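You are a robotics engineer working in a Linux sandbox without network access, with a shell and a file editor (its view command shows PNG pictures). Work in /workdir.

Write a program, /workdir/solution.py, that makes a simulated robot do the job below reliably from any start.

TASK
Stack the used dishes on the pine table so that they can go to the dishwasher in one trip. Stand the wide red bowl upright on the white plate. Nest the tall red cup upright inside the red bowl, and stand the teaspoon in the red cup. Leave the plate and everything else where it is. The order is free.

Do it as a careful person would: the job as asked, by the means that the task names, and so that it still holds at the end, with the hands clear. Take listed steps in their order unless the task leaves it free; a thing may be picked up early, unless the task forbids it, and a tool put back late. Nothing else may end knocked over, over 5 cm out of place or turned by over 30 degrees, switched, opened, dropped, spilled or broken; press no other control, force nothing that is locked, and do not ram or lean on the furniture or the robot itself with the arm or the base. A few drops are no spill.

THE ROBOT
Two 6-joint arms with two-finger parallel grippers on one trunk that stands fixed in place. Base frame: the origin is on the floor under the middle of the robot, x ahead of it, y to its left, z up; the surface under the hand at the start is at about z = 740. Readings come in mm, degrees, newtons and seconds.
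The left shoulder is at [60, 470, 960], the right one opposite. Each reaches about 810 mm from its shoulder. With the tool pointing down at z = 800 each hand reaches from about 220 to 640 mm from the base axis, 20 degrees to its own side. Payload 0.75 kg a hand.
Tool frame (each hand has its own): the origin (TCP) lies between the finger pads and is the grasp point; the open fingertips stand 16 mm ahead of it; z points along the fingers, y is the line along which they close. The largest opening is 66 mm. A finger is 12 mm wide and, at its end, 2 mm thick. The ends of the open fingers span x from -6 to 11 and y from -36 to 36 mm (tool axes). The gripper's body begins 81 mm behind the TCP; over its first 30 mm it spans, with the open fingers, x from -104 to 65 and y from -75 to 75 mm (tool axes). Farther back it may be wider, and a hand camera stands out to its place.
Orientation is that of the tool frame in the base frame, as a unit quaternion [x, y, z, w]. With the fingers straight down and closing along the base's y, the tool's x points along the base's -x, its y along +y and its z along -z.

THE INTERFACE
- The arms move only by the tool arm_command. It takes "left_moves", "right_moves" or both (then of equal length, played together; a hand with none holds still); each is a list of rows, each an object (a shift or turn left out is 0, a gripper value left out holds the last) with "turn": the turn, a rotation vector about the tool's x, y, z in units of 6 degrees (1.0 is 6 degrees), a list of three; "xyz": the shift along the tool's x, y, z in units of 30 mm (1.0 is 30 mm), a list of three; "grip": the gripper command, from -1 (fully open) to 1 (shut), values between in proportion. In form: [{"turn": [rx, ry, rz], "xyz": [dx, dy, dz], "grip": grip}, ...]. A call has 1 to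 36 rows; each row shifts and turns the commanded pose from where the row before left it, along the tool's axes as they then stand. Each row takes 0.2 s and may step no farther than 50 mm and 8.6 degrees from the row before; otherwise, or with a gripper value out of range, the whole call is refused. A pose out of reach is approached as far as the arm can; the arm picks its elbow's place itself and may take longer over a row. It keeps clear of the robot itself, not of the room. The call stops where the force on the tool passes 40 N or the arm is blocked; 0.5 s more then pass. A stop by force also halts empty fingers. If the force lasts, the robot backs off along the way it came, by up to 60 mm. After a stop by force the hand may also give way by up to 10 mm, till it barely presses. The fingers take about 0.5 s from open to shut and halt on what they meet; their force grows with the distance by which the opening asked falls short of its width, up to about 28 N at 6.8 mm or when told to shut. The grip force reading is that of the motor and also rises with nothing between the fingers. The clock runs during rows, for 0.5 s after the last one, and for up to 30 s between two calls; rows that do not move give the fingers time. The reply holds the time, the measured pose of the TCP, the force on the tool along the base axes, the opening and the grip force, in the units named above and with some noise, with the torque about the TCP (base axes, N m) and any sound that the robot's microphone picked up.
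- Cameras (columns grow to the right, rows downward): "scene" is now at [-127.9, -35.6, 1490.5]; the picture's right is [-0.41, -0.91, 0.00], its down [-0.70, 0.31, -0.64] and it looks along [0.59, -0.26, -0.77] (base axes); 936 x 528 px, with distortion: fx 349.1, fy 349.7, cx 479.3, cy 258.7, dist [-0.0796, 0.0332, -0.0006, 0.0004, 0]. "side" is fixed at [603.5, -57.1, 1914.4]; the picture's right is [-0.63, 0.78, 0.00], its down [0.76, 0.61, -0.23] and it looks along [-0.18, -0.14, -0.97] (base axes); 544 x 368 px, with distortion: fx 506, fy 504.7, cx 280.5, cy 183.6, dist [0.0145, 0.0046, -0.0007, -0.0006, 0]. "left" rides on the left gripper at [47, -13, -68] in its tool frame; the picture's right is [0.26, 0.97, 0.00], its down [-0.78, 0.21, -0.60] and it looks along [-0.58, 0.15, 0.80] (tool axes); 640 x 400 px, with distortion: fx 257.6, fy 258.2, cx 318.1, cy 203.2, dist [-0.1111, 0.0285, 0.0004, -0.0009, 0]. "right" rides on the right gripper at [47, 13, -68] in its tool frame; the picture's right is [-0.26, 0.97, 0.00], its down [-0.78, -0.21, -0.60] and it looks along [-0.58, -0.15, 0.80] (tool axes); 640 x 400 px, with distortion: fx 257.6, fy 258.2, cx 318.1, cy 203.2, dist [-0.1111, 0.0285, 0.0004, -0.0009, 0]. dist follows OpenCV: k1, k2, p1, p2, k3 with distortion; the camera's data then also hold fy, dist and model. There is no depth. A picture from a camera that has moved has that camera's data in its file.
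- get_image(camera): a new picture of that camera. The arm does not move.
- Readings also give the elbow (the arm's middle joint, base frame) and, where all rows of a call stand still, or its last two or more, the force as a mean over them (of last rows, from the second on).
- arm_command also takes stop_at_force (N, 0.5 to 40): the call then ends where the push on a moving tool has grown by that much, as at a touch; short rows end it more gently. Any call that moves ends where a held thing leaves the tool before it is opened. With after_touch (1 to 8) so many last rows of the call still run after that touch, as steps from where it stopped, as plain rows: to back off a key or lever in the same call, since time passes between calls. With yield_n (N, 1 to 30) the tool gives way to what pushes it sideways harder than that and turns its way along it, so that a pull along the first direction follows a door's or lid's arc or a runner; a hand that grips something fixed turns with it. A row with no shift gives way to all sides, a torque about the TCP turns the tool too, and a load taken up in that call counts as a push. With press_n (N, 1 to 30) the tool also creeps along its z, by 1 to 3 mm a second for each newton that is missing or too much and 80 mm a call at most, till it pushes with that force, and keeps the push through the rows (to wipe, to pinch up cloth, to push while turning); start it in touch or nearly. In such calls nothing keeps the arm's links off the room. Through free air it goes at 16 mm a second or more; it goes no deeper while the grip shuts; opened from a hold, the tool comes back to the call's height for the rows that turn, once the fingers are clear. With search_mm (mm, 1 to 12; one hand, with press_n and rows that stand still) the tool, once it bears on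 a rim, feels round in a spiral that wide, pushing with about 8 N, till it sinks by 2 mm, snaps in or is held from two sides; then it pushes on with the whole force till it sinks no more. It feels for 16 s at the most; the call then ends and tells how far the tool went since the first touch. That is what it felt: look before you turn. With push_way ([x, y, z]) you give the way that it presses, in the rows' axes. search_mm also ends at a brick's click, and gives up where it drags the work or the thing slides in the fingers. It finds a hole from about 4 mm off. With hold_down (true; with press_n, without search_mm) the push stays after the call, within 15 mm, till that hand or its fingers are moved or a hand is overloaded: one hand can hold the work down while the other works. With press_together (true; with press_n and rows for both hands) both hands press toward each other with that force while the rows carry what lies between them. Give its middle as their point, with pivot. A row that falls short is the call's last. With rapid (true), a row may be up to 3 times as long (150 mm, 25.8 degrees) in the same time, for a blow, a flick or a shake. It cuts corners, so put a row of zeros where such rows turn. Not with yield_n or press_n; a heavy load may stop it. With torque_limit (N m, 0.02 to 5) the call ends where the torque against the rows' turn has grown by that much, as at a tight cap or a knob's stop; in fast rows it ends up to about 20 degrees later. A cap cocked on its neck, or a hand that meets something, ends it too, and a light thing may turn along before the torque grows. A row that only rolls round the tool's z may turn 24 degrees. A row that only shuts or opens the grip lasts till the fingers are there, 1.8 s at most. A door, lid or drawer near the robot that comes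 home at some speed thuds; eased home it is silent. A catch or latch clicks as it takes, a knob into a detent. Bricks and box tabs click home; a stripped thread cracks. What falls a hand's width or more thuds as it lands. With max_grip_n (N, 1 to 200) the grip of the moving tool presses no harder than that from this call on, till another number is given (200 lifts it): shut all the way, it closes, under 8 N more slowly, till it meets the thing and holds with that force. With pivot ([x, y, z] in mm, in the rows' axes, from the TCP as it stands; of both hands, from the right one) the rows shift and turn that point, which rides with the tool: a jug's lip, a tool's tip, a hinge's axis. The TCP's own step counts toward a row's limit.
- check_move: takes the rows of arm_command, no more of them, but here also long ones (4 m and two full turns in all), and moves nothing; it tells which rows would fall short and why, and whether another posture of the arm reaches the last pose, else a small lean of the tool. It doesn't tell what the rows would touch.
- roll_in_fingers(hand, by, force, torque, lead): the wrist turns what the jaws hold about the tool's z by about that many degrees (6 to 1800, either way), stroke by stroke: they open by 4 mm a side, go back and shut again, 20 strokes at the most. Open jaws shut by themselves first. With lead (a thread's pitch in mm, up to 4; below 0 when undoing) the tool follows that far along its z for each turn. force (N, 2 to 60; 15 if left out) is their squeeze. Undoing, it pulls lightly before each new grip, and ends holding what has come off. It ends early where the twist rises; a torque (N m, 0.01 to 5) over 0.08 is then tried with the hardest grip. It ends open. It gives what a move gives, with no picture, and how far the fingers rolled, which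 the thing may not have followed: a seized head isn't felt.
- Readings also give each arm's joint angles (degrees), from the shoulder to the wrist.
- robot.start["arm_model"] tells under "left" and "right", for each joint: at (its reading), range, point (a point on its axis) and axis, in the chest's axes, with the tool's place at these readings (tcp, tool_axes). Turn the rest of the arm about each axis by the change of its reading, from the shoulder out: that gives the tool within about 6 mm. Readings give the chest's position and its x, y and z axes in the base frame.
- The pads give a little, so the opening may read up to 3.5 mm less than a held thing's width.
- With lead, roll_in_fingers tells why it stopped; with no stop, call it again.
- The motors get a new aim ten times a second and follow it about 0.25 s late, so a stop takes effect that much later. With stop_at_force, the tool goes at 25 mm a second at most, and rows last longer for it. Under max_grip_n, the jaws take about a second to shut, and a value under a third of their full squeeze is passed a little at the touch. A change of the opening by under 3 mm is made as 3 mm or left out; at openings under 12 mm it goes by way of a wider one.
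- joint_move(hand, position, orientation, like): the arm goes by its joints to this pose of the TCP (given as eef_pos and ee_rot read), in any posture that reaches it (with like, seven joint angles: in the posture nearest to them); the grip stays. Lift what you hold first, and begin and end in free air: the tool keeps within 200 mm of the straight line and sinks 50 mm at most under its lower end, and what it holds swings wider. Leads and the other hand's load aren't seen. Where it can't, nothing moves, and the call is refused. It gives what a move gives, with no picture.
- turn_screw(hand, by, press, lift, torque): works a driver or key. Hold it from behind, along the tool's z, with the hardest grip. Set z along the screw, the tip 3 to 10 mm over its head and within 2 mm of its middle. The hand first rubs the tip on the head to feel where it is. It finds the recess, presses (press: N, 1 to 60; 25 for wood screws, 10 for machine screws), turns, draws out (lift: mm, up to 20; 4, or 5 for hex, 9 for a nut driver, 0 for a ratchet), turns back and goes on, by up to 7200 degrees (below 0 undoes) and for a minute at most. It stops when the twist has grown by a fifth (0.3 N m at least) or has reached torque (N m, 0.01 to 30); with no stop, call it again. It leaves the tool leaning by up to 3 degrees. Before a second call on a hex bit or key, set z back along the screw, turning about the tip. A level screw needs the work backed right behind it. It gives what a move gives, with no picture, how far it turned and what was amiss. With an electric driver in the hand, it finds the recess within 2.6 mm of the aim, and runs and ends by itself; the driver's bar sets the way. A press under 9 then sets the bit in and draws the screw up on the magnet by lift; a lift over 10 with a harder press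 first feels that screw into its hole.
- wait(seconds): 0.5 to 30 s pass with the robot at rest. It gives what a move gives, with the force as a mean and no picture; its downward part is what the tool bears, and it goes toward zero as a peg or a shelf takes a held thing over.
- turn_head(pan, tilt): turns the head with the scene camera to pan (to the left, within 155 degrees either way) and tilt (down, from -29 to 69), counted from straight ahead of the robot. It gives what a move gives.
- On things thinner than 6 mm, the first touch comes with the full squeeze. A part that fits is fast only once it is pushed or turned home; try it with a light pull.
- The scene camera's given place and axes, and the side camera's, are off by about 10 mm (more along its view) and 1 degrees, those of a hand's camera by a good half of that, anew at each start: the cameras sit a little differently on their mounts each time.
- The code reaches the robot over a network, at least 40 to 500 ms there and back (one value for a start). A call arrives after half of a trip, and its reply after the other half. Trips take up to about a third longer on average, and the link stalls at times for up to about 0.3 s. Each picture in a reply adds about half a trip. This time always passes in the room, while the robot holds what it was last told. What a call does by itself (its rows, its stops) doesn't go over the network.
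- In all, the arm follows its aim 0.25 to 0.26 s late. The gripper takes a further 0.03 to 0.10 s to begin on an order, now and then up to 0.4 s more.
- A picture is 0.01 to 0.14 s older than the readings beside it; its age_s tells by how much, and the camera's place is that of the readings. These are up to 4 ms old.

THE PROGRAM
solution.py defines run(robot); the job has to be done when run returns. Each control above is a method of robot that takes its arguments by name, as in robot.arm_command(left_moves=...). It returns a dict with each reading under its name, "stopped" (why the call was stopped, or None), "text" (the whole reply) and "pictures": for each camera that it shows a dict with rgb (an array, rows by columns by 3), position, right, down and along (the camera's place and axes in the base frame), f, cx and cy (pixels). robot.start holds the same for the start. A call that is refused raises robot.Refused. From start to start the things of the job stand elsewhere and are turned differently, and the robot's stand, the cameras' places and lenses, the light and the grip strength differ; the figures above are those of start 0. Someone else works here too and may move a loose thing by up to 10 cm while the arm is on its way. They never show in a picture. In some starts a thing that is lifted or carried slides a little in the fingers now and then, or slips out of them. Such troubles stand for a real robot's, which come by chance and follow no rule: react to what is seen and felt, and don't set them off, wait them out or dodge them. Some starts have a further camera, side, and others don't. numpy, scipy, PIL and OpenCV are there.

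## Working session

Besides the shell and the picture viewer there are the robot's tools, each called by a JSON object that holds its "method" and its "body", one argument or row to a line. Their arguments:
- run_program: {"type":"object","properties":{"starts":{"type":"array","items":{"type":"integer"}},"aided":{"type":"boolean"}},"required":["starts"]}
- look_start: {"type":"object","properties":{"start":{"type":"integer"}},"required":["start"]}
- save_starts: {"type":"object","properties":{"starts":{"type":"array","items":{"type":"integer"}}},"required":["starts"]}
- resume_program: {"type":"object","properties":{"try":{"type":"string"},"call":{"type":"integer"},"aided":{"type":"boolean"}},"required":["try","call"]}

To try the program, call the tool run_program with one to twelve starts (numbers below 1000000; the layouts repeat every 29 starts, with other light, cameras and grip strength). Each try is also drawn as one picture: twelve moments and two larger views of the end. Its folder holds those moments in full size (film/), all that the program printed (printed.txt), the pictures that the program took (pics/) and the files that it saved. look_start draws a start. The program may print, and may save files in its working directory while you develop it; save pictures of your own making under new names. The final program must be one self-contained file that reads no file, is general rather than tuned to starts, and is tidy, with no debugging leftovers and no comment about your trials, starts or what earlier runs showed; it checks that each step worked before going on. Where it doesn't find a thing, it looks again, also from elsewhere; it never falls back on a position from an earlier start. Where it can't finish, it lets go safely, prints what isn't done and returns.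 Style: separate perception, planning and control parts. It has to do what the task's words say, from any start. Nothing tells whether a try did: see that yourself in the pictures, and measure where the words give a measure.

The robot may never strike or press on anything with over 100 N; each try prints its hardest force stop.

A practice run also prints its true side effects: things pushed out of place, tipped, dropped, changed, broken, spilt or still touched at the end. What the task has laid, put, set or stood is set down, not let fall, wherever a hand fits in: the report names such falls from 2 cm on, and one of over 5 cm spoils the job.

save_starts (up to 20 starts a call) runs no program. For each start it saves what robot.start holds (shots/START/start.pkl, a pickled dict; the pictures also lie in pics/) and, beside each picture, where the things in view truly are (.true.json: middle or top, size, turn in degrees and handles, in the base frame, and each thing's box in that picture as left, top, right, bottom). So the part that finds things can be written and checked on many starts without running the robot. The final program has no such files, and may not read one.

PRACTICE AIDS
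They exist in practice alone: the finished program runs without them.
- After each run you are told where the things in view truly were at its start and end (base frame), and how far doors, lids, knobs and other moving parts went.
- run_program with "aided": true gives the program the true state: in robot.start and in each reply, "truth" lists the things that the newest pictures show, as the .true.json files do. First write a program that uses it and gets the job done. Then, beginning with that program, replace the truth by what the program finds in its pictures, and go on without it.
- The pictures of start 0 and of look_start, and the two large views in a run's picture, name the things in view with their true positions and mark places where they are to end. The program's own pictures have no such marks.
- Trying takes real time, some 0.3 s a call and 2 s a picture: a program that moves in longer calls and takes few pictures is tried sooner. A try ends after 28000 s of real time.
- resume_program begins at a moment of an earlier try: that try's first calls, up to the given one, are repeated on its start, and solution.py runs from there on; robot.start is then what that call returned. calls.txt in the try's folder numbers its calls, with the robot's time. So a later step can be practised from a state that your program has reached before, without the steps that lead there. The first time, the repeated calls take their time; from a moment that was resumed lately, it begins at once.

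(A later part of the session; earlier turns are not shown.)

```bash
cd /workdir && cat src/p1_geometry.py
```

```text
"""Stack the dishes: the bowl on the plate, the cup in the bowl, the teaspoon in the cup.

Parts: geometry and models, perception, planning, control, and the job itself.
Units are mm and degrees; poses are 4 x 4 matrices in the base frame.
"""
from dataclasses import dataclass, field, replace
from functools import partial
from itertools import product

import cv2
import numpy as np
from scipy.spatial import cKDTree
from scipy.spatial.transform import Rotation

# ======================================================================================
# Geometry and models
# ======================================================================================

X, Y, Z = np.eye(3)
SIDES = ("left", "right")
TABLE_Z = 740.0
PLATFORM_TOP, PLATFORM_FRONT = 833.0, 192.0  # the slab that the arms stand on
TRUNK_FRONT = 25.0


class Trouble(Exception):
    """A step did not work; the job looks again and tries anew."""


def other_side(side):
    return SIDES[1 - SIDES.index(side)]


def unit(v):
    return v / np.maximum(np.linalg.norm(v, axis=-1, keepdims=True), 1e-9)


def grid(*axes):
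    """All combinations of the values on the axes, one to a row."""
    return np.stack(np.meshgrid(*axes, indexing="ij"), -1).reshape(-1, len(axes)).astype(float)


def span(half, step):
    return np.arange(-half, half + step / 2, step)


def shift(offset):
    offset = np.asarray(offset, float)
    pose = np.tile(np.eye(4), offset.shape[:-1] + (1, 1))
    pose[..., :3, 3] = offset
    return pose


def spin(rotvec):
    """The pose that turns by a rotation vector."""
    rotvec = np.asarray(rotvec, float)
    pose = shift(np.zeros(rotvec.shape))
    matrices = Rotation.from_rotvec(np.nan_to_num(rotvec).reshape(-1, 3), degrees=True).as_matrix()
    pose[..., :3, :3] = matrices.reshape(rotvec.shape + (3,))
    return pose


def turn(axis, angle):
    return spin(np.asarray(angle, float)[..., None] * axis)


def rotvec_of(pose):
    return Rotation.from_matrix(pose[..., :3, :3]).as_rotvec(degrees=True)


def inverse(pose):
    back = shift(np.zeros(pose.shape[:-2] + (3,)))
    back[..., :3, :3] = np.swapaxes(pose[..., :3, :3], -1, -2)
    return back @ shift(-pose[..., :3, 3])


def carry(pose, points):
    """Points (n, 3) given in the frames of the poses, in the base frame."""
    return points @ np.swapaxes(pose[..., :3, :3], -1, -2) + pose[..., None, :3, 3]


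def twist_about(point, twist):
    """The motion that turns by twist[:3] about the point and shifts by twist[3:]."""
    return shift(point + twist[3:]) @ spin(twist[:3]) @ shift(-point)


def blend(start, end, parts):
    """Poses on the straight way from one pose to another."""
    parts = np.asarray(parts, float)[:, None]
    poses = start @ spin(parts * rotvec_of(inverse(start) @ end))
    poses[:, :3, 3] = start[:3, 3] + parts * (end[:3, 3] - start[:3, 3])
    return poses


def resample(rows, marks, at):
    """Interpolate the rows, which belong to the marks, at other marks."""
    return np.stack([np.interp(at, marks, column) for column in np.transpose(rows)], -1)


def angle_between(a, b):
    return np.degrees(np.arccos(np.clip(np.sum(unit(a) * unit(b), -1), -1, 1)))


def upright_to(axis):
    """The least turn that takes z to the axis."""
    return spin(unit(np.cross(Z, axis) + 1e-7 * X) * np.asarray(angle_between(axis, Z))[..., None])


def as_balls(points, radius=0.0):
    return np.concatenate([points, np.broadcast_to(radius, points.shape[:-1])[..., None]], -1)


def circle(radius, height, count):
    a = np.arange(count) * 2 * np.pi / count
    return np.c_[radius * np.cos(a), radius * np.sin(a), np.full(count, float(height))]


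@dataclass(frozen=True)
class Shape:
    """A dish as a thin shell of revolution about z, with its foot at z = 0."""

    name: str
    colour: str
    heights: tuple
    radii: tuple
    floor_radius: float
    floor_height: float

    @property
    def height(self):
        return self.heights[-1]

    @property
    def rim(self):
        return self.radii[-1]

    def radius(self, z):
        return np.interp(z, self.heights, self.radii)

    def slope(self, z):
        return (self.radius(z + 1) - self.radius(z - 1)) / 2

    def skin(self, scale=1.0):
        """Points spread over the wall."""
        levels = np.linspace(3, self.height - 1, 6)
        return np.concatenate([circle(self.radius(z) * scale, z, 16) for z in levels])

    def distance(self, points):
        """Distance from points in the dish's frame to its wall or floor."""
        z, r = points[..., 2], np.hypot(points[..., 0], points[..., 1])
        beyond = np.maximum(np.maximum(z - self.height, -z), 0)
        wall = np.hypot(beyond, r - self.radius(z) + WALL / 2) - WALL / 2
        floor = np.hypot(np.maximum(r - self.floor_radius, 0),
                         np.maximum(np.maximum(z - self.floor_height, -z), 0))
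        return np.minimum(wall, floor)


WALL = 2.5
PLATE = Shape("plate", "white", (0, 7, 20), (60, 70, 99.7), 62, 6.5)
BOWL = Shape("bowl", "red", (0, 6, 15, 25, 40, 55, 72, 89),
             (28, 29.7, 31.2, 34.2, 40.3, 46.4, 53.9, 63.1), 26.3, 8)
CUP = Shape("cup", "red", (0, 6, 40, 75, 110, 146), (28.4, 31.5, 32.7, 33.5, 34.3, 35.5), 28.4, 7)
SUPPORT = {BOWL: PLATE, CUP: BOWL}
SEAT = {BOWL: 6.5, CUP: 19.0}  # height of a dish's foot over the foot of its support
PLAY = {BOWL: 20.0, CUP: 10.0}  # how far from the middle of its support a dish may stand


@dataclass
class Dish:
    """A dish, and how sure its pose is: across (mm), in height (mm) and in tilt (degrees)."""

    shape: Shape
    pose: np.ndarray
    doubt: tuple = (30.0, 0.3, 0.1)

    @property
    def foot(self):
        return self.pose[:3, 3]

    @property
    def tilt(self):
        return angle_between(self.pose[:3, 2], Z)

    def local(self, points):
        return (points - self.foot) @ self.pose[:3, :3]

    def unspun(self):
        """The same dish, in a frame that is not turned about its axis."""
        return replace(self, pose=shift(self.foot) @ upright_to(self.pose[:3, 2]))

    def moved_from(self, pose):
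        """How far the foot or the rim lies from where it would in another pose."""
        axis = np.array([0 * Z, self.shape.height * Z])
        return np.linalg.norm(carry(self.pose, axis) - carry(pose, axis), axis=1).max()


# The spoon's frame has its origin under the handle's end, x toward its bowl and z up.
# Its cross-sections are: x, half its width, z.
SPOON = np.array([[0, 3.5, 2.5], [10, 4.7, 2], [22, 4.8, 2.3], [50, 3.9, 7.2], [86, 2.4, 13], [96, 4, 11.5],
                  [103, 10, 10.5], [111, 13.6, 10], [119, 14.5, 10], [127, 12.8, 10], [135, 8, 10], [140, 2, 10]])
SPOON_TIP = SPOON[-1] * [1, 0, 1]
SPOON_MIDDLE = np.array([70.0, 0, 0])
SPOON_BALANCE = 79.0  # x of its centre of mass


def spoon_axis(x):
    """Points on the spoon's middle line."""
    return np.stack([x, 0 * x, np.interp(x, SPOON[:, 0], SPOON[:, 2])], -1)


def spoon_points():
    """Points along both edges of the spoon."""
    return np.r_[SPOON, SPOON * [1, -1, 1]]


# The hand in the tool frame. A finger's cross-sections are: z, least x, greatest x, thickness.
FULL_OPENING = 66.0
FINGER = np.array([[16, -1, 9, 2], [0, -4, 13, 7], [-20, -10, 18, 14], [-40, -21, 27, 24],
                   [-60, -28, 28, 27]], float)
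FINGER_OUTLINE = np.array([[-6, 0, -14], [-0.7, 0, 16], [8.9, 0, 16], [8.9, 1.6, 16], [16.3, 11, -14]])
PAD_X = 4.0
PINCH = np.array([PAD_X, 0, 4])  # where the pads hold the spoon
HAND_BALLS = np.array(
    [[0, y, -88, 27] for y in (-58, -30, 0, 30, 58)]
    + [[50, y, -78, 17] for y in (-13, 13)]
    + [[-88, 0, -113, 32], [-50, 0, -115, 25], [0, 0, -125, 38], [0, 0, -165, 40], [0, 0, -200, 42]],
    float)


def finger_points(opening, step=5.0):
    """Points along the edges of both fingers."""
    z = np.arange(16, -61, -step)
    low, high, thick = (np.interp(-z, -FINGER[:, 0], FINGER[:, k]) for k in (1, 2, 3))
    return np.concatenate([np.c_[x, sign * (opening / 2 + y), z]
                           for x in (low, high) for y in (0 * z, thick) for sign in (-1, 1)])


class Kinematics:
    """A six-joint arm with a roll, pitch, roll wrist. All methods take batches."""

    JOINTS = [0, 1, 3, 4, 5, 6]  # the third of the seven readings is a fixed joint
    LINK_TO_TOOL = turn(Y, 90)

    def __init__(self, model, chest):
        points, axes = np.array(model["point"]), np.array(model["axis"])
        self.shoulder = points[1] + chest
        upper = points[3] - points[1]
        self.upper = np.linalg.norm(upper)
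        self.fore = np.linalg.norm(points[5] - points[3])
        self.hand = np.linalg.norm(model["tcp"] - points[5])
        self.sense = np.sign(axes[0][2])
        self.crank = np.degrees(np.arcsin(unit(upper) @ np.cross(axes[1], Z))) - model["at"][1]
        self.low, self.high = np.array(model["range"])[self.JOINTS].T

    def frames(self, q):
        """The frame after each joint, with x along the link, and last the tool's."""
        waist = shift(self.shoulder) @ turn(Z, self.sense * q[..., 0])
        upper = waist @ turn(Y, q[..., 1] + self.crank - 90)
        fore = upper @ shift(self.upper * X) @ turn(Y, q[..., 2] - self.crank)
        rolled = fore @ shift(self.fore * X) @ turn(X, self.sense * q[..., 3])
        pitched = rolled @ turn(Y, q[..., 4])
        hand = pitched @ turn(X, self.sense * q[..., 5])
        return waist, upper, fore, rolled, pitched, hand, hand @ shift(self.hand * X) @ self.LINK_TO_TOOL

    def forward(self, q):
        return self.frames(q)[-1]

    def links(self, q):
        """Balls that cover the upper arm and the forearm."""
        _, upper, fore, *_ = self.frames(q)
        parts = np.linspace(0.15, 1, 6)[:, None] * X
        return as_balls(np.concatenate([carry(upper, parts * self.upper), carry(fore, parts * self.fore)], -2), 48.0)

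    def twists(self, q, point):
        """For each joint, the turn and the shift of the point that one degree gives (6 x 6)."""
        columns = []
        for frame, axis in zip(self.frames(q), (Z * self.sense, Y, Y, X * self.sense, Y, X * self.sense)):
            axis = frame[:3, :3] @ axis
            columns.append(np.r_[axis, np.radians(np.cross(axis, point - frame[:3, 3]))])
        return np.array(columns).T

    def solve(self, pose):
        """Joint angles for a pose of the tool, elbow up and wrist bent down; NaN out of reach."""
        wrist = pose[..., :3, 3] - self.hand * pose[..., :3, 2] - self.shoulder
        reach = np.linalg.norm(wrist, axis=-1)
        reach = np.where((reach < self.upper + self.fore) & (reach > 100), reach, np.nan)
        waist = np.degrees(np.arctan2(wrist[..., 1], wrist[..., 0]))
        lift = np.arccos((self.upper**2 + reach**2 - self.fore**2) / (2 * self.upper * reach))
        bend = np.arccos((reach**2 - self.upper**2 - self.fore**2) / (2 * self.upper * self.fore))
        shoulder = 90 - np.degrees(np.arcsin(wrist[..., 2] / reach) + lift) - self.crank
        elbow = np.degrees(bend) + self.crank
        rest = turn(Y, 90 - shoulder - elbow) @ turn(Z, -waist) @ pose @ inverse(self.LINK_TO_TOOL)
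        pitch = np.degrees(np.arccos(np.clip(rest[..., 0, 0], -1, 1)))
        roll = np.degrees(np.arctan2(rest[..., 1, 0], -rest[..., 2, 0]))
        twist = np.degrees(np.arctan2(rest[..., 0, 1], rest[..., 0, 2]))
        return np.stack([self.sense * waist, shoulder, elbow, self.sense * roll, pitch, self.sense * twist], -1)


@dataclass
class Load:
    """A thing in a hand: a dish's shape, or None for the spoon, and the tool's pose in its frame."""

    side: str
    shape: Shape
    grip: np.ndarray

    def points(self, tool):
        """Points that the thing takes up, for poses of the tool; the spoon may also swing down."""
        if self.shape:
            return carry(tool @ inverse(self.grip), self.shape.skin())
        overhang = SPOON_TIP[0] - 2 * carry(self.grip, PINCH[None])[0, 0]
        plumb = carry(tool, PINCH[None]) - np.linspace(0, 1.2 * max(overhang, 0), 5)[:, None] * Z
        plumb[..., 2] = np.maximum(plumb[..., 2], TABLE_Z + 40)
        return np.concatenate([carry(tool @ inverse(self.grip), spoon_points()), plumb], -2)


@dataclass
class Scene:
    """What is known to be on the table."""

    dishes: dict = field(default_factory=dict)  # Shape -> Dish
    spoon: np.ndarray = None  # its pose, if it has been seen lying
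    clutter: cKDTree = None  # points that fill the other things
    spots: np.ndarray = None  # points on the table, well inside its edge

    def seat(self, shape):
        """Where a dish's foot belongs."""
        return self.dishes[SUPPORT[shape]].foot + SEAT[shape] * Z

    def seated(self, shape):
        """Whether a dish stands upright in the middle of its support."""
        if shape not in self.dishes or SUPPORT[shape] not in self.dishes:
            return False
        dish = self.dishes[shape]
        miss = dish.foot - self.seat(shape)
        return np.hypot(*miss[:2]) < PLAY[shape] and abs(miss[2]) < 9 and dish.tilt < 7

    def unseated(self):
        """The dishes that are not yet in their places, the lower one first."""
        return [shape for shape in (BOWL, CUP) if not self.seated(shape)]

    def rests_in(self, shape, other):
        """Whether one dish is in or over another."""
        return np.hypot(*self.dishes[other].local(self.dishes[shape].foot)[:2]) < other.rim

    def spoon_near(self, places, distance):
        """Whether the spoon is known to lie within that distance of each place on the table."""
        if self.spoon is None:
            return np.zeros(places.shape[:-1], bool)
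        return cKDTree(carry(self.spoon, spoon_points())[:, :2]).query(places[..., :2])[0] < distance

    def without(self, *shapes):
        return replace(self, dishes={shape: dish for shape, dish in self.dishes.items() if shape not in shapes})

    def clearance(self, balls):
        """Least distance from balls (..., n, 4) to the platform and the things on the table."""
        points = np.nan_to_num(balls[..., :3])
        gaps = np.hypot(np.maximum(points[..., 0] - PLATFORM_FRONT, 0), np.maximum(points[..., 2] - PLATFORM_TOP, 0))
        for dish in self.dishes.values():
            gaps = np.minimum(gaps, dish.shape.distance(dish.local(points)))
        if self.clutter is not None:
            gaps = np.minimum(gaps, self.clutter.query(points, distance_upper_bound=100)[0])
        return (gaps - balls[..., 3]).min(-1)
```

```bash
cd /workdir && cat ed.py build.sh brief.sh && cat src/x6.py && sed -n 1,200p src/p4_control.py
```

```text
def edit(p,*pairs):
    s=open(p).read()
    for a,b in pairs:
        assert s.count(a)==1,(s.count(a),a)
        s=s.replace(a,b)
    open(p,'w').write(s)
def between(p,a,b,new):
    s=open(p).read(); i=s.index(a); j=s.index(b,i) if b else len(s)
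    open(p,'w').write(s[:i]+new+s[j:])
P1,P2,P3,P4,P5=['/workdir/src/'+n for n in ('p1_geometry.py','p2_perception.py','p3_planning.py','p4_control.py','p5_job.py')]
#!/bin/bash
# ./build.sh        -> dev build (logging);   ./build.sh final -> clean program
cd /workdir
if [ "$1" = final ]; then cat src/p[1-9]_*.py > solution.py; else cat src/p[1-9]_*.py $1 src/dev.py > solution.py; fi
python3 -m py_compile solution.py && wc -l solution.py
#!/bin/bash
# ./brief.sh RUN : compact log
for d in runs/$1*; do echo "== $d"; grep -E "TROUBLE|PRINT|grip 0|touch|held|spoon \[|within|move_|real time|Error|put_aside" $d/out.txt | grep -v "PRINT Trying" | cut -c1-${2:-190}; done

ROUNDS = 14
# ======================================================================================
# Control
# ======================================================================================

FAST, STEADY, SLOW, CREEP = 36.0, 20.0, 10.0, 4.0  # mm a row
TOUCH = 3.0  # N
STIFFNESS = 1.0  # N for each mm that the command lies beyond the hand
SAG = np.array([0, -0.7, 0, 0, 0, 0])  # degrees by which the joints are aimed off, to bear the arm's weight
THINNEST, THICKEST = 0.6, 12.0  # what the opening reads on a rim or a handle
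EDGEWISE = 2.8  # it reads more on the edges of the spoon, and less on its faces
HEAD_TILT = 52.0


class Arm:
    """One arm. Poses are where the hand truly is, by the rig's estimate."""

    def __init__(self, body, side):
        self.body, self.side = body, side
        self.kinematics = body.rig.kinematics[side]
        self.command = self.joints  # the joint angles that the motors aim at
        self.trim = SAG  # added to a command, against sag and friction
        self.drifted = False

    def reading(self, name):
        return self.body.readings[f"{self.side}_{name}"]

    @property
    def joints(self):
        return np.array(self.reading("joint angles"))[Kinematics.JOINTS]

    @property
    def pose(self):
        return self.body.rig.hand_pose(self.side, self.joints)

    @property
    def aim(self):
        """The pose that the hand has last been sent to."""
        return self.body.rig.hand_pose(self.side, self.command - self.trim)

    @property
    def opening(self):
        return self.reading("grip_width")

    def send(self, rows, **options):
        self.body.readings = self.body.robot.arm_command(**{f"{self.side}_moves": rows}, **options)
        if self.body.readings["stopped"] or "out of reach" in self.body.readings["text"]:
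            self.abort(self.body.readings["stopped"] or "out of reach")

    def abort(self, reason):
        """A move has ended early: go on from where the arm is."""
        self.command, self.trim, self.drifted = self.joints, np.zeros(6), True
        raise Trouble(f"the {self.side} arm stopped: {reason}")

    def follow(self, waypoints, pace):
        """Move through joint angles, at pace mm a row."""
        if waypoints is None:
            raise Trouble(f"the {self.side} arm has no free way")
        corners = np.r_[[self.command], np.atleast_2d(waypoints) + self.trim]
        if not np.isfinite(corners).all():
            raise Trouble(f"out of the {self.side} arm's reach")
        dense = resample(corners, np.arange(len(corners)), np.linspace(0, len(corners) - 1, 12 * len(corners) - 11))
        shifts, turns = self._steps(dense)
        effort = np.maximum(np.linalg.norm(shifts, axis=1), 5 * np.linalg.norm(turns, axis=1)) / pace
        effort = np.r_[0, np.cumsum(effort + 1e-6)]
        path = resample(dense, effort, np.linspace(0, effort[-1], int(effort[-1]) + 2))
        rows = [{"xyz": (d / 30).tolist(), "turn": (r / 6).tolist()} for d, r in zip(*self._steps(path))]
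        for first in range(0, len(rows), 36):
            self.send(rows[first:first + 36])
        self.command = path[-1]
        miss = inverse(self.aim) @ self.pose
        if np.linalg.norm(miss[:3, 3]) > 50 or np.linalg.norm(rotvec_of(miss)) > 10:
            self.abort("far from its aim")

    def _steps(self, path):
        poses = self.kinematics.forward(path)
        steps = inverse(poses[:-1]) @ poses[1:]
        return steps[:, :3, 3], rotvec_of(steps)

    def line(self, pose, pace):
        """Move the hand in a straight line."""
        self.follow(self.body.rig.joints_for(self.side, blend(self.aim, pose, np.linspace(0.125, 1, 8))), pace)

    def move_on(self, wanted, onward):
        """Go on to other joint angles, making up for the lag behind those that were wanted."""
        self.trim = np.clip(self.trim + 0.8 * (wanted - self.joints), -3, 3)
        self.follow(onward, SLOW)

    def settle(self, pose, tolerance=2.0, tries=4):
        """In free air, trim the command until the readings show the hand at the pose."""
        wanted = self.body.rig.joints_for(self.side, pose)
        for _ in range(tries):
            miss = inverse(pose) @ self.pose
            if np.linalg.norm(miss[:3, 3]) < tolerance and np.linalg.norm(rotvec_of(miss)) < tolerance:
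                return
            self.move_on(wanted, wanted)

    def reach(self, pose, pace=SLOW, **limits):
        self.line(pose, pace)
        self.settle(pose, **limits)

    def close_in(self, standoff, pose, **limits):
        """Keep closely to a straight line. The lag depends on the direction, so it is measured on the way."""
        stops = blend(standoff, pose, [0.2, 0.4, 0.55, 0.75, 1])
        self.line(standoff, SLOW)
        self.line(stops[0], SLOW)
        joints = self.body.rig.joints_for(self.side, stops)
        for wanted, onward in zip(joints, joints[1:]):
            self.move_on(wanted, onward)
        self.settle(pose, **limits)

    def rise_to(self, pose):
        """Leave a thing. The arm trails most on its way up, so it is first seen to rise."""
        self.reach(shift(12 * Z) @ self.pose, tolerance=7)
        self.reach(pose, tolerance=10)

    def back_off(self):
        """Open the hand and draw it back along its fingers."""
        self.grip(max(HANDOVER_OPENING, self.opening))
        self.reach(self.pose @ shift(-12 * Z), tolerance=7)
        self.line(self.aim @ shift((12 - APPROACH) * Z), STEADY)

    def step_aside(self):
        """Move the hand a little way out to its own side."""
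        self.line(shift(APPROACH * np.sign(self.kinematics.shoulder[1]) * Y) @ self.aim, STEADY)

    def touch_down(self):
        """Sink, by some 25 mm at most, until the hand or its load bears lightly on something. Returns how far."""
        before, aim = self.pose, self.aim
        down = self.kinematics.forward(self.command)[:3, :3].T @ -Z
        self.send([{}] * 8, press_n=TOUCH, push_way=down.tolist())
        sunk = before[2, 3] - self.pose[2, 3]
        lowered = self.body.rig.joints_for(self.side, shift(-(sunk + TOUCH / STIFFNESS) * Z) @ aim)
        if np.isfinite(lowered).all():
            self.command = lowered + self.trim
        self.drifted = True
        return sunk

    def renew_command(self):
        """A press moves the motors' aim by an untold amount; in free air, give them a known one."""
        if self.drifted:
            pose = self.kinematics.forward(self.command)
            self.body.readings = self.body.robot.joint_move(
                hand=self.side, position=pose[:3, 3].tolist(),
                orientation=Rotation.from_matrix(pose[:3, :3]).as_quat().tolist())
            self.drifted = False

    def ease_off(self):
        """Take the push off fingertips that rest on the table, so that they can slide."""
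        self.line(shift(5 * Z) @ self.aim, CREEP)

    def grip(self, opening):
        """Move the fingers; if they catch on what the tips rest on, the stop frees them for a second go."""
        rows = [{"grip": float(np.clip(1 - 2 * opening / FULL_OPENING, -1, 1))}]
        try:
            self.send(rows)
        except Trouble:
            self.send(rows)

    def pinches(self):
        """Whether the shut fingers have something between them; in doubt they are shut once more."""
        if not THINNEST < self.opening < THICKEST:
            self.grip(0)
        return self.opening > THINNEST


class Body:
    """The robot with its newest readings, its cameras and the rig that calibrates them."""

    def __init__(self, robot):
        self.robot, self.readings = robot, robot.start
        chest = np.array(robot.start["chest position"])
        self.rig = Rig({side: Kinematics(robot.start["arm_model"][side], chest) for side in SIDES})
        self.arms = {side: Arm(self, side) for side in SIDES}

    def look(self, camera):
        picture = self.robot.get_image(camera=camera)["pictures"][camera]
        view = View(camera, picture, self.arms[camera].joints if camera in SIDES else None)
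        return self.place(view)

    def place(self, view):
        self.rig.place(view)
        balls, fingers = [], []
        for side, arm in self.arms.items():
            balls.append(self.rig.kinematics[side].links(arm.joints))
            if side != view.camera:
                balls.append(as_balls(carry(arm.pose, HAND_BALLS[:, :3]), HAND_BALLS[:, 3]))
            points = finger_points(arm.opening)
            for finger in (points[points[:, 1] * sign >= 0] for sign in (-1, 1)):
                if (carry(inverse(view.pose) @ arm.pose, finger)[:, 2] > 0).all() or side == view.camera:
                    fingers.append(carry(arm.pose, finger))
        view.mark_robot(np.concatenate(balls), fingers)
        return view

    def turn_head(self, pan, tilt):
        self.readings = self.robot.turn_head(pan=pan, tilt=tilt)
```

```bash
cd /workdir && cat src/p3_planning.py
```

```text
# ======================================================================================
# Planning
# ======================================================================================

OPENING = {BOWL: 44.0, CUP: 36.0}
GRIP_DEPTH = {BOWL: 16.0, CUP: 22.0}  # how far the TCP goes below the rim
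SPOON_OPENING, HANDOVER_OPENING, SPOON_RELEASE = 26.0, 40.0, 16.0
SPOON_SLANTS = (-12, -6, 0, 6)  # in the cup; below zero its tip comes under the hand
APPROACH = 72.0  # how far from a grasp the hand stops to look
HOVER = {shape: below.height - SEAT[shape] + 25 for shape, below in SUPPORT.items()}  # over its seat, a dish is clear


def rim_grips(shape, most):
    """Tool poses, in a dish's frame, that pinch its rim at +x, and how far each leans along the rim.

    Each goes as deep as the inner finger has room for.
    """
    flip, lean = grid([-90, 90], span(most, 15)).T
    height = shape.height - np.arange(GRIP_DEPTH[shape], -5, -2.0)[:, None]
    wall = shift((shape.radius(height) - WALL / 2)[..., None] * X + height[..., None] * Z) \
        @ turn(Y, 180 + np.degrees(np.arctan(shape.slope(height))))
    grips = wall @ turn(Z, flip) @ turn(Y, lean) @ shift(-PAD_X * X)
    room = shape.distance(carry(grips, finger_points(OPENING[shape], 1.5))).min(-1)
    return grips[np.argmax(np.minimum(room, 5), 0), np.arange(len(lean))], np.abs(lean)


def tipping(grips, angle):
    """How a dish turns, in its own frame, when a hand that slants outward by the angle shuts on its rim."""
    return shift(grips[:, :3, 3]) @ turn(Y, angle) @ shift(-grips[:, :3, 3])


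def rim_way(shape, grip):
    """The direction, in a dish's frame, in which the hand slides up the wall and off the rim."""
    return unit(unit(grip[..., :3, 3] * [1, 1, 0]) * shape.slope(shape.height - GRIP_DEPTH[shape]) + Z)


def neck_grips(hold, leans, rolls):
    """Tool poses, in the spoon's frame, that straddle its neck with a fingertip on the table.

    The pads meet at hold from the handle's end; the tool leans along the handle and rolls round it.
    """
    flip, lean, roll = grid([0, 180], leans, rolls).T
    fingertips = shift([PAD_X, 0, FINGER[0, 0]])
    tool = shift(spoon_axis(hold)) @ turn(X, roll) @ turn(Y, 180 - lean) @ turn(Z, flip) @ inverse(fingertips)
    lowest = carry(tool, finger_points(SPOON_OPENING))[..., 2].min(1)
    tool = turn(X, roll) @ shift((lowest / -np.cos(np.radians(roll)))[:, None] * Z) @ turn(X, -roll) @ tool
    return shift((hold - carry(tool, PINCH[None])[:, 0, :1]) * X) @ tool


def handle_grips(hold, leans):
    """Tool poses, in the spoon's frame, that take the handle by its faces from behind its end."""
    flip, lean = grid([-90, 90], leans).T
    rise = angle_between(spoon_axis(hold + 12) - spoon_axis(hold - 12), X)
    return shift(spoon_axis(hold)) @ turn(Y, -rise) @ turn(Z, lean) @ turn(Y, 90) @ turn(Z, flip) @ shift(-PINCH)


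# Only the arched neck can be taken well from the table, and only a grip on the handle reaches into the cup.
NECK, HANDLE = 64.0, 21.0
OFFERING_GRIPS = neck_grips(NECK, np.arange(-45, 16, 7.5), span(24, 8))  # these leave the handle free
FETCHING_GRIPS = np.concatenate([neck_grips(NECK + off, span(45, 7.5), span(32, 8)) for off in (0, -16, -32, 16)])
HANDLE_GRIPS = handle_grips(HANDLE, span(40, 20))


def hands_gap(giving, taking):
    """The least distance between two hands at these tool poses."""
    def balls(tool):
        hand = np.r_[HAND_BALLS, as_balls(finger_points(HANDOVER_OPENING, 12))]
        return carry(tool, hand[:, :3]), hand[:, 3]

    (a, a_radii), (b, b_radii) = balls(giving), balls(taking)
    return (np.linalg.norm(a[:, None] - b[..., None, :, :], axis=-1) - a_radii[:, None] - b_radii).min((-1, -2))


def spoon_in_cup(grip, slant):
    """The pose, in the cup's frame, at which a hanging spoon is best let go, and how far it then falls."""
    along = unit(SPOON_TIP - carry(grip, PINCH[None])[0])
    across = unit(np.cross(along, grip[:3, 2] + 0.01 * grip[:3, 0]))
    at_tip = shift(SPOON_TIP)
    at_tip[:3, :3] = np.c_[along, across, np.cross(along, across)]
    offset, fall = grid(span(16, 2), np.arange(8, 41, 2)).T
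    poses = shift(np.c_[offset, 0 * fall, CUP.floor_height + fall]) @ turn(Y, 90 + slant) @ inverse(at_tip)
    spoon = carry(poses, spoon_points())
    wall = CUP.radius(spoon[..., 2]) - WALL - np.hypot(spoon[..., 0], spoon[..., 1])
    hand = CUP.distance(carry(poses @ grip, finger_points(SPOON_RELEASE, 1.5)))
    room = np.minimum(wall.min(-1) - 2, hand.min(-1))
    best = np.argmax(np.where(np.abs(offset) < 9 + abs(slant), np.minimum(room, 4) * 20 + 0.3 * room - fall, -np.inf))
    return poses[best], fall[best] if room[best] > 2.5 else np.inf


def spoon_lift(pose, bowl):
    """The motion that raises a lying spoon, and draws it out if it lies under the bowl's rim."""
    out = (carry(pose, spoon_points()) - bowl.foot) * [1, 1, 0]
    nearest = min(out, key=np.linalg.norm)
    return shift(45 * Z + max(BOWL.rim + 35 - np.linalg.norm(nearest), 0) * unit(nearest))


def headroom(tools, scene, opening):
    """How clear of the things a hand keeps on its way straight down toward each of these poses at the table."""
    hand = np.r_[HAND_BALLS, as_balls(finger_points(opening))]
    return np.min([scene.clearance(as_balls(carry(tools, hand[:, :3]) + height * Z, hand[:, 3]))
                   for height in range(45, 146, 20)], 0)


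def over_cup(cup, goals):
    """The poses from which the spoon is lowered to the goals, with its tip over the cup's middle."""
    return shift(cup.foot + (CUP.height + 30) * Z - carry(goals, SPOON_TIP[None])[..., 0, :]) @ goals


@dataclass
class Transfer:
    """How one hand takes a thing and sets it down. Tool poses are in the thing's frame."""

    side: str
    grip: np.ndarray
    standoff: np.ndarray
    goal: np.ndarray  # the thing's pose at the end
    merit: float
    sweep: np.ndarray = None  # joint angles that the arm passes on the way, if the other hand is to watch
    slack: float = 0.0  # what it has to spare, in degrees of a joint or mm of room, where that is least
    tipping: np.ndarray = None  # how a dish turns as the fingers shut


class Planner:
    """Finds grasps, viewpoints and routes that the arms can reach and that touch nothing."""

    EASY_LOW, EASY_HIGH = np.array([-170, -98, 36, -168, 10, -168]), np.array([170, 64, 150, 168, 120, 168])

    def __init__(self, rig):
        self.rig = rig
        self.variety = 0.0  # how far choices stray from the best, so that what has failed is not repeated
        self.random = np.random.default_rng(0)

    def vary(self, scores):
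        return scores + self.variety * self.random.standard_normal(np.shape(scores))

    def ease(self, joints):
        """By how many degrees joint angles keep within the range where the arm moves well."""
        return np.nan_to_num(np.minimum(joints - self.EASY_LOW, self.EASY_HIGH - joints).min(-1), nan=-99)

    def hull(self, side, joints):
        """Balls that cover an arm with its hand."""
        balls = np.r_[HAND_BALLS, [[0, y, z, 24] for y in (-36, 0, 36) for z in (-5, -45)]]
        hand = as_balls(carry(self.rig.hand_pose(side, joints), balls[:, :3]), balls[:, 3])
        return np.concatenate([hand, self.rig.kinematics[side].links(joints)], -2)

    def apart(self, side, joints, other_joints):
        """Least distance from an arm to the other one in any of its postures."""
        other = self.hull(other_side(side), np.atleast_2d(other_joints)).reshape(-1, 4)
        balls = np.nan_to_num(self.hull(side, joints))
        distance, nearest = cKDTree(other[:, :3]).query(balls[..., :3])
        return (distance - balls[..., 3] - other[nearest, 3]).min(-1)

    def room(self, side, joints, scene, opening=None, load=None):
        """Clearance of an arm from the trunk, the table and the scene, with its fingers and load if given."""
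        tool = self.rig.hand_pose(side, joints)
        hand = HAND_BALLS if opening is None else np.r_[HAND_BALLS, as_balls(finger_points(opening))]
        hand = as_balls(carry(tool, hand[:, :3]), hand[:, 3])
        held = [as_balls(load.points(tool))] if load else []
        balls = np.concatenate([hand, *held, self.rig.kinematics[side].links(joints)[..., 3:, :]], -2)
        return np.nan_to_num(np.min([(hand[..., 0] - hand[..., 3]).min(-1) - TRUNK_FRONT,
                                     (balls[..., 2] - balls[..., 3]).min(-1) - TABLE_Z, scene.clearance(balls)], 0))

    def merit(self, side, poses, scene, opening, held=None):
        """How good it is to work at each pose of the tool; below zero it is not possible.

        The fingers may touch the dish that is given as held, or without one the table, but nothing else.
        """
        joints = self.rig.joints_for(side, poses)
        merit = np.minimum(self.ease(joints), 25)
        fit = merit > 0
        points = carry(poses[fit], finger_points(opening))
        fingers = scene.without(held).clearance(as_balls(points))
        if held is not None:
            fingers = np.minimum(fingers, points[..., 2].min(-1) - TABLE_Z)
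        merit[fit] = np.minimum(merit[fit], np.minimum(self.room(side, joints[fit], scene) - 8, 2 * (fingers - 3)))
        return merit

    def route(self, side, poses, scene, opening, load=None, other_joints=None, margin=35):
        """Joint angles along the poses, raised where something is in the way; None if there is no way."""
        lifts = np.arange(0, 301, 20.0)
        joints = self.rig.joints_for(side, shift(lifts[:, None, None] * Z) @ poses)
        room = self.room(side, joints, scene, opening, load)
        if other_joints is not None:
            room = np.minimum(room, self.apart(side, joints, other_joints))
        ease = self.ease(joints)
        free = (ease > min(ease[0, 0], 0) - 5) & (room >= margin)
        if not free.any(0).all():
            return None
        covered = np.r_[0, np.cumsum(np.linalg.norm(np.diff(poses[:, :2, 3], axis=0), axis=1))]
        needed = lifts[np.argmax(free, 0)]
        levels = np.ceil((needed - 0.7 * np.abs(covered[:, None] - covered)).max(1) / 20).astype(int)
        levels, columns = np.minimum(levels, (free * np.arange(len(lifts))[:, None]).max(0)), np.arange(len(poses))
        if not free[levels, columns].all():
            return None
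        path = np.r_[joints[:levels[0], 0], joints[levels, columns], joints[:levels[-1], -1][::-1]]
        return path if np.abs(np.diff(path, axis=0)).max() < 25 else None

    def travel(self, side, start, end, scene, opening, other_joints=None, load=None):
        """A way from one posture to another, for an empty hand or for one that holds the spoon."""
        for margin, vias in product((45, 25, 3), ([], [self.home(side)])):
            corners = np.array([start, *vias, end])
            joints = resample(corners, np.linspace(0, 1, len(corners)), np.linspace(0, 1, 41))
            path = self.route(side, self.rig.hand_pose(side, joints), scene, opening, load, other_joints, margin)
            if path is not None:
                return path
        return None

    def carry_route(self, load, start, end, scene, other_joints=None):
        """A low way from one pose of a held dish to another."""
        poses = blend(start, end, np.linspace(0, 1, 31)) @ load.grip
        for margin in (22, 10):
            path = self.route(load.side, poses, scene.without(load.shape), 0, load, other_joints, margin)
            if path is not None:
                return path
        return None

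    # ---- Looking ---------------------------------------------------------------------

    def looking_at(self, side, target, heading, tilt, roll, distance):
        """Joint angles that put the target in the camera's clear view, just over the fingertips."""
        sign = 1 if side == "right" else -1
        sight = [47, 13 * sign, -68] + np.asarray(distance)[..., None] * unit(np.array([-0.3, -0.12 * sign, 0.95]))
        return self.rig.joints_for(side, shift(target) @ turn(Z, heading) @ turn(Y, 180 - np.asarray(tilt))
                                   @ turn(Z, roll) @ shift(-sight))

    def home(self, side):
        """A posture beside the work, from which the hand's camera sees the table."""
        sign = 1 if side == "right" else -1
        return self.rig.kinematics[side].solve(shift([320, -430 * sign, 1090]) @ turn(Z, 80 * sign) @ turn(Y, 160))

    def viewpoints(self, side, target, distances, scene, other_joints, tilts=(0, 15, 30, 45, 60), rolls=span(60, 30)):
        """Free postures from which a hand's camera sees the target, and where it then is."""
        joints = self.looking_at(side, target, *grid(np.arange(0, 360, 20), tilts, rolls, distances).T)
        joints = joints[self.ease(joints) > 10]
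        joints = joints[self.room(side, joints, scene, FULL_OPENING) > 55]
        joints = joints[self.apart(side, joints, other_joints) > 60]
        return joints, carry(self.rig.hand_pose(side, joints), np.array([[47, 0, -68]]))[:, 0]

    def unblocked(self, side, joints, eyes, target):
        """How far an arm keeps from the lines of sight to the target; joints or eyes may be many."""
        hull = self.hull(side, joints)[..., None, :]
        sight = eyes[..., None, None, :] + np.linspace(0, 0.9, 20)[:, None] * (target - eyes)[..., None, None, :]
        return (np.linalg.norm(sight - hull[..., :3], axis=-1) - hull[..., 3]).min((-1, -2))

    def lookout(self, side, joints, target, sweep, scene, head, spots):
        """A posture that shows the target from the side, clear of the other arm's sweep and of the head's view."""
        options, eyes = self.viewpoints(side, target, (320, 400, 480, 560), scene, sweep, tilts=(30, 45, 60))
        if not len(options):
            return self.home(side)
        score = (np.minimum(self.unblocked(other_side(side), sweep[-1], eyes, target), 50)
                 + 0.4 * sum(np.minimum(self.unblocked(side, options, head, spot), 60) for spot in spots)
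                 - np.abs(60 - angle_between(eyes - target, Z)) - 0.08 * np.linalg.norm(eyes - target, axis=1)
                 - 0.05 * np.abs(options - joints).sum(1))
        return options[np.argmax(self.vary(score))]

    def new_viewpoint(self, side, target, used, scene, other_joints):
        """A posture that shows the target and is as unlike the used ones as can be."""
        options, _ = self.viewpoints(side, target, (380, 460), scene, other_joints)
        options = options[(np.abs(options[:, 3]) < 70) & (np.abs(options[:, 5]) < 110)
                          & (self.rig.hand_pose(side, options)[:, 2, 3] > TABLE_Z + 240)]
        if not len(options):
            return self.home(side)
        novelty = np.linalg.norm((options[:, None] - np.array(used)) * [1, 1, 1, 0.7, 1, 0.3], axis=-1).min(1)
        return options[np.argmax(self.vary(novelty))]

    def views_into(self, cup, scene):
        """For each hand that has one, the posture that best shows the inside of the cup; best first."""
        mouth = cup.foot + CUP.height * Z
< truncated lines 269-283 >
...at a slant.
        """
        plans = (self._dish_transfer(dish, foot, scene, slant) for slant in (0, 10, 18, 26))
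        return next((plan for plan in plans if plan is not None), None)

    def _dish_transfer(self, dish, foot, scene, slant):
        shape = dish.shape
        grips, leans = rim_grips(shape, 15 if slant else 45 if dish.tilt < 40 else 60)
        depths, tippings = shape.height - grips[:, 2, 3], tipping(grips, slant)
        standoffs = shift(APPROACH * rim_way(shape, grips)) @ grips
        spins = turn(Z, np.arange(0, 360, 15.0))
        starts, ends = dish.pose @ spins, shift(foot) @ spins
        traces = np.einsum("aij,bij->ab", starts[:, :3, :3], ends[:, :3, :3])
        swing = np.degrees(np.arccos(np.clip((traces - 1) / 2, -1, 1)))
        uphill = np.clip(starts[:, 2, 0] / 0.3, -1, 1)  # in a leaning dish, what it holds lies on the low side

        def merits(side, poses, scene, *tools):
            return np.min([self.merit(side, poses[:, None] @ tool, scene, OPENING[shape], shape) for tool in tools], 0)

        options = []
        for side in SIDES:
            taking = merits(side, starts, scene, tippings @ grips, tippings @ standoffs)
            setting = merits(side, ends, scene.without(shape), grips, standoffs, shift(HOVER[shape] * Z) @ grips)
            slack = np.minimum(taking[:, None], setting)
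            taste = self.vary(12 * uphill)[:, None, None] - 0.04 * swing[..., None] - 0.2 * leans + 0.8 * depths
            score = np.where(slack > 0, 0.3 * slack + np.minimum(slack, 10) + taste, -np.inf)
            options += [(score.flat[k], slack.flat[k], side, *np.unravel_index(k, score.shape))
                        for k in np.argsort(-score, axis=None)[:12] if slack.flat[k] > 0]
        for score, slack, side, a, b, g in sorted(options, reverse=True):
            sweep = self.carry_route(Load(side, shape, grips[g]), starts[a] @ tippings[g], ends[b], scene)
            if sweep is not None:
                spun, back = spins[a], inverse(spins[a])
                return Transfer(side, spun @ grips[g], spun @ standoffs[g], ends[b] @ back, score - slant,
                                sweep, slack, spun @ tippings[g] @ back)
        return None

    def dish_relay(self, dish, scene):
        """The best way to stand a dish on the table, judged also by the way on from there to its seat."""
        shape, plans = dish.shape, []
        for spot in self.free_spots(shape, scene.without(shape), 60)[::3]:
            plan = self.dish_transfer(dish, spot, scene)
            if plan is not None:
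                later = replace(scene, dishes={**scene.dishes, shape: Dish(shape, shift(spot))})
                onward = self.dish_transfer(later.dishes[shape], scene.seat(shape), later)
                plans.append(replace(plan, slack=min(plan.slack, onward.slack if onward else 0)))
        return max(plans, key=lambda plan: plan.merit + 2 * min(plan.slack, 20), default=None)

    def dish_landing(self, load, goals, scene, aim, lift):
        """The best upright pose at one of the goals for a held dish, with the tool near its aim.

        The dish is to come down from the height of lift.
        """
        side, shape, grip, scene = load.side, load.shape, load.grip, scene.without(load.shape)
        ends = (shift(np.atleast_2d(goals))[:, None] @ turn(Z, np.arange(0, 360, 5.0))).reshape(-1, 4, 4)
        merit = self.merit(side, ends @ grip, scene, OPENING[shape], shape)
        above = self.ease(self.rig.joints_for(side, shift(lift * Z) @ ends @ grip))
        change = inverse(aim) @ ends @ grip
        effort = 0.03 * np.linalg.norm(change[:, :3, 3], axis=1) + 0.1 * np.linalg.norm(rotvec_of(change), axis=1)
        if merit.max() <= 0:
            raise Trouble(f"the {side} hand cannot set the {shape.name} down there")
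        return ends[np.argmax(np.where(merit > 0, np.minimum(merit, 8) + np.clip(above, -25, 0) - effort, -np.inf))]

    def free_spots(self, shape, scene, count):
        """Places on the table where a dish can stand, first those that both hands reach best."""
        spots = scene.spots[scene.clearance(as_balls(carry(shift(scene.spots), shape.skin()))) > 40]
        spots = spots[~scene.spoon_near(spots, shape.rim + 40)]
        return spots[np.argsort(np.linalg.norm(spots[:, :2] - [420, 0], axis=1))[:count]]

    # ---- The spoon -------------------------------------------------------------------

    def bare_spots(self, scene):
        """Places on the table with room for the spoon in any direction, first those that both hands reach best."""
        spots = scene.spots[scene.clearance(as_balls(scene.spots[:, None] + 20 * Z)) > 90]
        return spots[np.argsort(np.linalg.norm(spots[:, :2] - [430, 0], axis=1))]

    def table_merit(self, side, poses, scene):
        """The merit of tool poses with the fingertips on the table or the plate, and of the way down to them."""
        merit = np.min([self.merit(side, shift(height * Z) @ poses, things, SPOON_OPENING)
                        for height, things in ((0, scene.without(PLATE)), (7, scene), (45, scene))], 0)
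        merit[merit > 0] = np.minimum(merit[merit > 0], headroom(poses[merit > 0], scene, SPOON_OPENING) - 8)
        return merit

    def cup_merit(self, side, grip, scene, most_fall=17):
        """Poses at which the spoon may be let go in the cup, and their merits."""
        cup = scene.dishes[CUP]
        insides, falls = map(np.array, zip(*(spoon_in_cup(grip, slant) for slant in SPOON_SLANTS)))
        goals = cup.pose @ turn(Z, np.arange(0, 360, 15.0))[:, None] @ insides
        merit = np.min([self.merit(side, poses @ grip, scene, SPOON_RELEASE, CUP)
                        for poses in (goals, shift(60 * Z) @ goals, over_cup(cup, goals))], 0)
        taste = np.minimum(merit, 20) - 0.7 * falls - 0.3 * np.abs(SPOON_SLANTS)
        return goals.reshape(-1, 4, 4), np.where((merit > 0) & (falls < most_fall), taste, -np.inf).ravel()

    def insertions(self, side, scene):
        """The handle grips with which a hand can stand the spoon in the cup, as (grip, best goal, merit)."""
        options = [(grip, *self.cup_merit(side, grip, scene)) for grip in HANDLE_GRIPS]
        return [(grip, goals[np.argmax(merits)], merits.max())
                for grip, goals, merits in options if np.isfinite(merits).any()]

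    def swing(self, side, start, ends):
        """How far the joints turn in all from one pose of the tool to each of the others."""
        return np.nan_to_num(np.abs(self.rig.joints_for(side, ends) - self.rig.joints_for(side, start)).sum(-1))

    def spoon_route(self, load, start, end, scene):
        return self.travel(load.side, *self.rig.joints_for(load.side, np.array([start, end]) @ load.grip),
                           scene, SPOON_RELEASE, load=load)

    def exposure(self, start, spots, scene):
        """The cost of carrying the spoon to each spot: by the way's length and by its nearness to the stack."""
        origin = carry(start, SPOON_MIDDLE[None])[0, :2]
        way = origin + np.linspace(0, 1, 9)[:, None, None] * (spots[:, :2] - origin)
        nearest = np.linalg.norm(way - scene.dishes[PLATE].foot[:2], axis=-1).min(0)
        return 0.05 * np.linalg.norm(spots[:, :2] - origin, axis=1) + 0.2 * np.maximum(PLATE.rim + 120 - nearest, 0)

    def comfort(self, side, tools, scene):
        """How well an arm reaches each of the tool poses in free air, and the pose behind it."""
        joints = self.rig.joints_for(side, tools[:, None] @ shift(np.outer([0, -APPROACH], Z)))
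        comfort = np.minimum(self.ease(joints).min(1), 22)
        comfort[comfort > 0] = np.minimum(comfort[comfort > 0], self.room(side, joints[comfort > 0], scene).min(1) - 25)
        return comfort

    def offers(self, load, start, scene):
        """Poses, low over the bare table, in which a hand can hold the spoon out, and their merits."""
        spots = self.bare_spots(scene)[::2]
        height, heading, pitch, roll = grid([45, 90, 140], np.arange(0, 360, 30), [0, 25, 50], span(45, 45)).T
        middle = height + SPOON_MIDDLE[0] * np.sin(np.radians(pitch))
        upright = np.degrees(np.arctan2(*-load.grip[1:3, 2]))  # the roll that has the fingers pointing down
        turns = turn(Z, heading) @ turn(Y, pitch) @ turn(X, upright + roll) @ shift(-SPOON_MIDDLE)
        poses = (shift(spots[:, None] + middle[:, None] * Z) @ turns).reshape(-1, 4, 4)
        taste = (-0.06 * height - 0.05 * np.abs(roll) - self.exposure(start, spots, scene)[:, None]).ravel()
        comfort = self.comfort(load.side, poses @ load.grip, scene)
        merits = taste + comfort - 0.05 * self.swing(load.side, start @ load.grip, poses @ load.grip)
        return poses[comfort > 5], merits[comfort > 5]

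    def handover(self, load, start, insertions, scene):
        """Where and how the other hand best takes over a spoon that is held by its neck."""
        giver, taker = load.side, other_side(load.side)
        poses, offered = self.offers(load, start, scene)
        options, plans = [], []
        for grip, goal, merit in insertions:
            gap = hands_gap(load.grip, grip)
            if gap > 18 and len(poses):
                comfort = self.comfort(taker, poses @ grip, scene)
                onward = merit - 0.02 * self.swing(taker, goal @ grip, poses @ grip)
                scores = self.vary(offered + comfort + 0.3 * gap + onward)
                scores[comfort < 5] = -np.inf
                options += [(scores[k], grip, goal, poses[k]) for k in np.argsort(-scores)[:4] if comfort[k] > 5]
        for score, grip, goal, pose in sorted(options, key=lambda option: -option[0])[:20]:
            standoff = grip @ shift(-APPROACH * Z)
            ways = (self.spoon_route(load, start, pose, scene),
                    self.travel(taker, self.home(taker), self.rig.joints_for(taker, pose @ standoff), scene,
                                HANDOVER_OPENING, self.rig.joints_for(giver, pose @ load.grip)),
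                    self.spoon_route(Load(taker, None, grip), pose, over_cup(scene.dishes[CUP], goal), scene))
            if all(way is not None for way in ways):
                sweep = np.r_[ways[2], [self.rig.joints_for(taker, goal @ grip)]]
                length = sum(np.abs(np.diff(way, axis=0)).sum() for way in ways[::2])
                plans.append((pose, Transfer(taker, grip, standoff, goal, score - 0.02 * length, sweep)))
            if len(plans) == 5:
                break
        return max(plans, key=lambda plan: plan[1].merit, default=(None, None))

    def picks(self, side, scene, grips):
        """The few best of the grips with which a hand can take the lying spoon, as (merit, grip)."""
        tools = scene.spoon @ grips
        merits = np.minimum(self.table_merit(side, tools, scene),
                            self.merit(side, spoon_lift(scene.spoon, scene.dishes[BOWL]) @ tools, scene, SPOON_OPENING))
        taste = (-0.6 * np.abs(90 - angle_between(grips[:, :3, 1], Z)) - 0.1 * angle_between(grips[:, :3, 2], -Z)
                 - 0.4 * np.abs(carry(grips, PINCH[None])[:, 0, 0] - NECK))
        scores = np.where(merits > 0, np.minimum(merits, 15) + self.vary(taste), -np.inf)
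        return [(scores[k], grips[k]) for k in np.argsort(-scores)[:4] if merits[k] > 0]

    def spoon_pickup(self, scene, insertions):
        """The best way for a hand to take the spoon from the table and offer it to the other one."""
        best, lifted = None, spoon_lift(scene.spoon, scene.dishes[BOWL]) @ scene.spoon
        for side in SIDES:
            for merit, grip in self.picks(side, scene, OFFERING_GRIPS) if insertions[other_side(side)] else []:
                pose, onward = self.handover(Load(side, None, grip), lifted, insertions[other_side(side)], scene)
                if onward is not None and (best is None or merit + onward.merit > best.merit):
                    best = Transfer(side, grip, shift(45 * Z) @ grip, pose, merit + onward.merit)
        return best

    def spoon_relocation(self, scene, insertions):
        """A way to lay the spoon elsewhere, so that a hand can then take it and offer it to the other one."""
        goals = lying_spoon(np.concatenate([np.c_[scene.spots[:, :2], np.full(len(scene.spots), heading)]
                                            for heading in range(0, 360, 20)]))
        goals = goals[scene.clearance(as_balls(carry(goals, spoon_points()))) > 35]
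        onward = np.zeros(len(goals))
        for side, grip in product(SIDES, neck_grips(NECK, [-15, 0], [0])):
            if insertions[other_side(side)]:
                onward = np.maximum(onward, np.minimum(self.table_merit(side, goals @ grip, scene), 18))
        goals, onward = goals[onward > 8], onward[onward > 8]
        options, lifted = [], spoon_lift(scene.spoon, scene.dishes[BOWL]) @ scene.spoon
        onward -= self.exposure(lifted, carry(goals, SPOON_MIDDLE[None])[:, 0], scene)
        for side in SIDES:
            for merit, grip in self.picks(side, scene, FETCHING_GRIPS):
                merits = self.table_merit(side, goals @ grip, scene)
                scores = merit + np.minimum(merits, 15) + onward - 0.05 * self.swing(side, lifted @ grip, goals @ grip)
                options += [(scores[k], side, grip, goals[k]) for k in np.argsort(-scores)[:5] if merits[k] > 0]
        for score, side, grip, goal in sorted(options, key=lambda option: -option[0])[:20]:
            if self.spoon_route(Load(side, None, grip), lifted, shift(45 * Z) @ goal, scene) is not None:
                return Transfer(side, grip, shift(45 * Z) @ grip, goal, score)
        return None

    def _nearest(self, load, goals, merits, start):
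        """The best of the goals for a spoon that is already in the hand, if any will do."""
        scores = merits - 0.4 * self.swing(load.side, start, goals @ load.grip)
        return goals[np.argmax(scores)] if np.isfinite(scores).any() else None

    def cup_landing(self, load, scene, start):
        return self._nearest(load, *self.cup_merit(load.side, load.grip, scene, most_fall=33), start)

    def table_landing(self, load, scene, start):
        """A pose in which a held spoon, or a fingertip, rests on the bare table, with the spoon as low as can be."""
        heading, pitch, roll = grid(np.arange(0, 360, 30), np.arange(0, 46, 15), np.arange(-150, 181, 30)).T
        turns = turn(Z, heading) @ turn(Y, pitch) @ turn(X, roll) @ shift(-SPOON_MIDDLE)
        lowest = carry(turns, np.r_[spoon_points(), carry(load.grip, finger_points(SPOON_OPENING))])[..., 2].min(1)
        spots = self.bare_spots(scene)[::2]
        goals = (shift(spots[:, None] - lowest[:, None] * Z) @ turns).reshape(-1, 4, 4)
        merits = self.table_merit(load.side, goals @ load.grip, scene)
        taste = 20 * lowest - 150 * (np.abs(roll) >= 90)  # it is to come to lie face up
        merits = np.where(merits > 0, merits + np.tile(taste, len(spots)), -np.inf)
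        return self._nearest(load, goals, merits, start)
```

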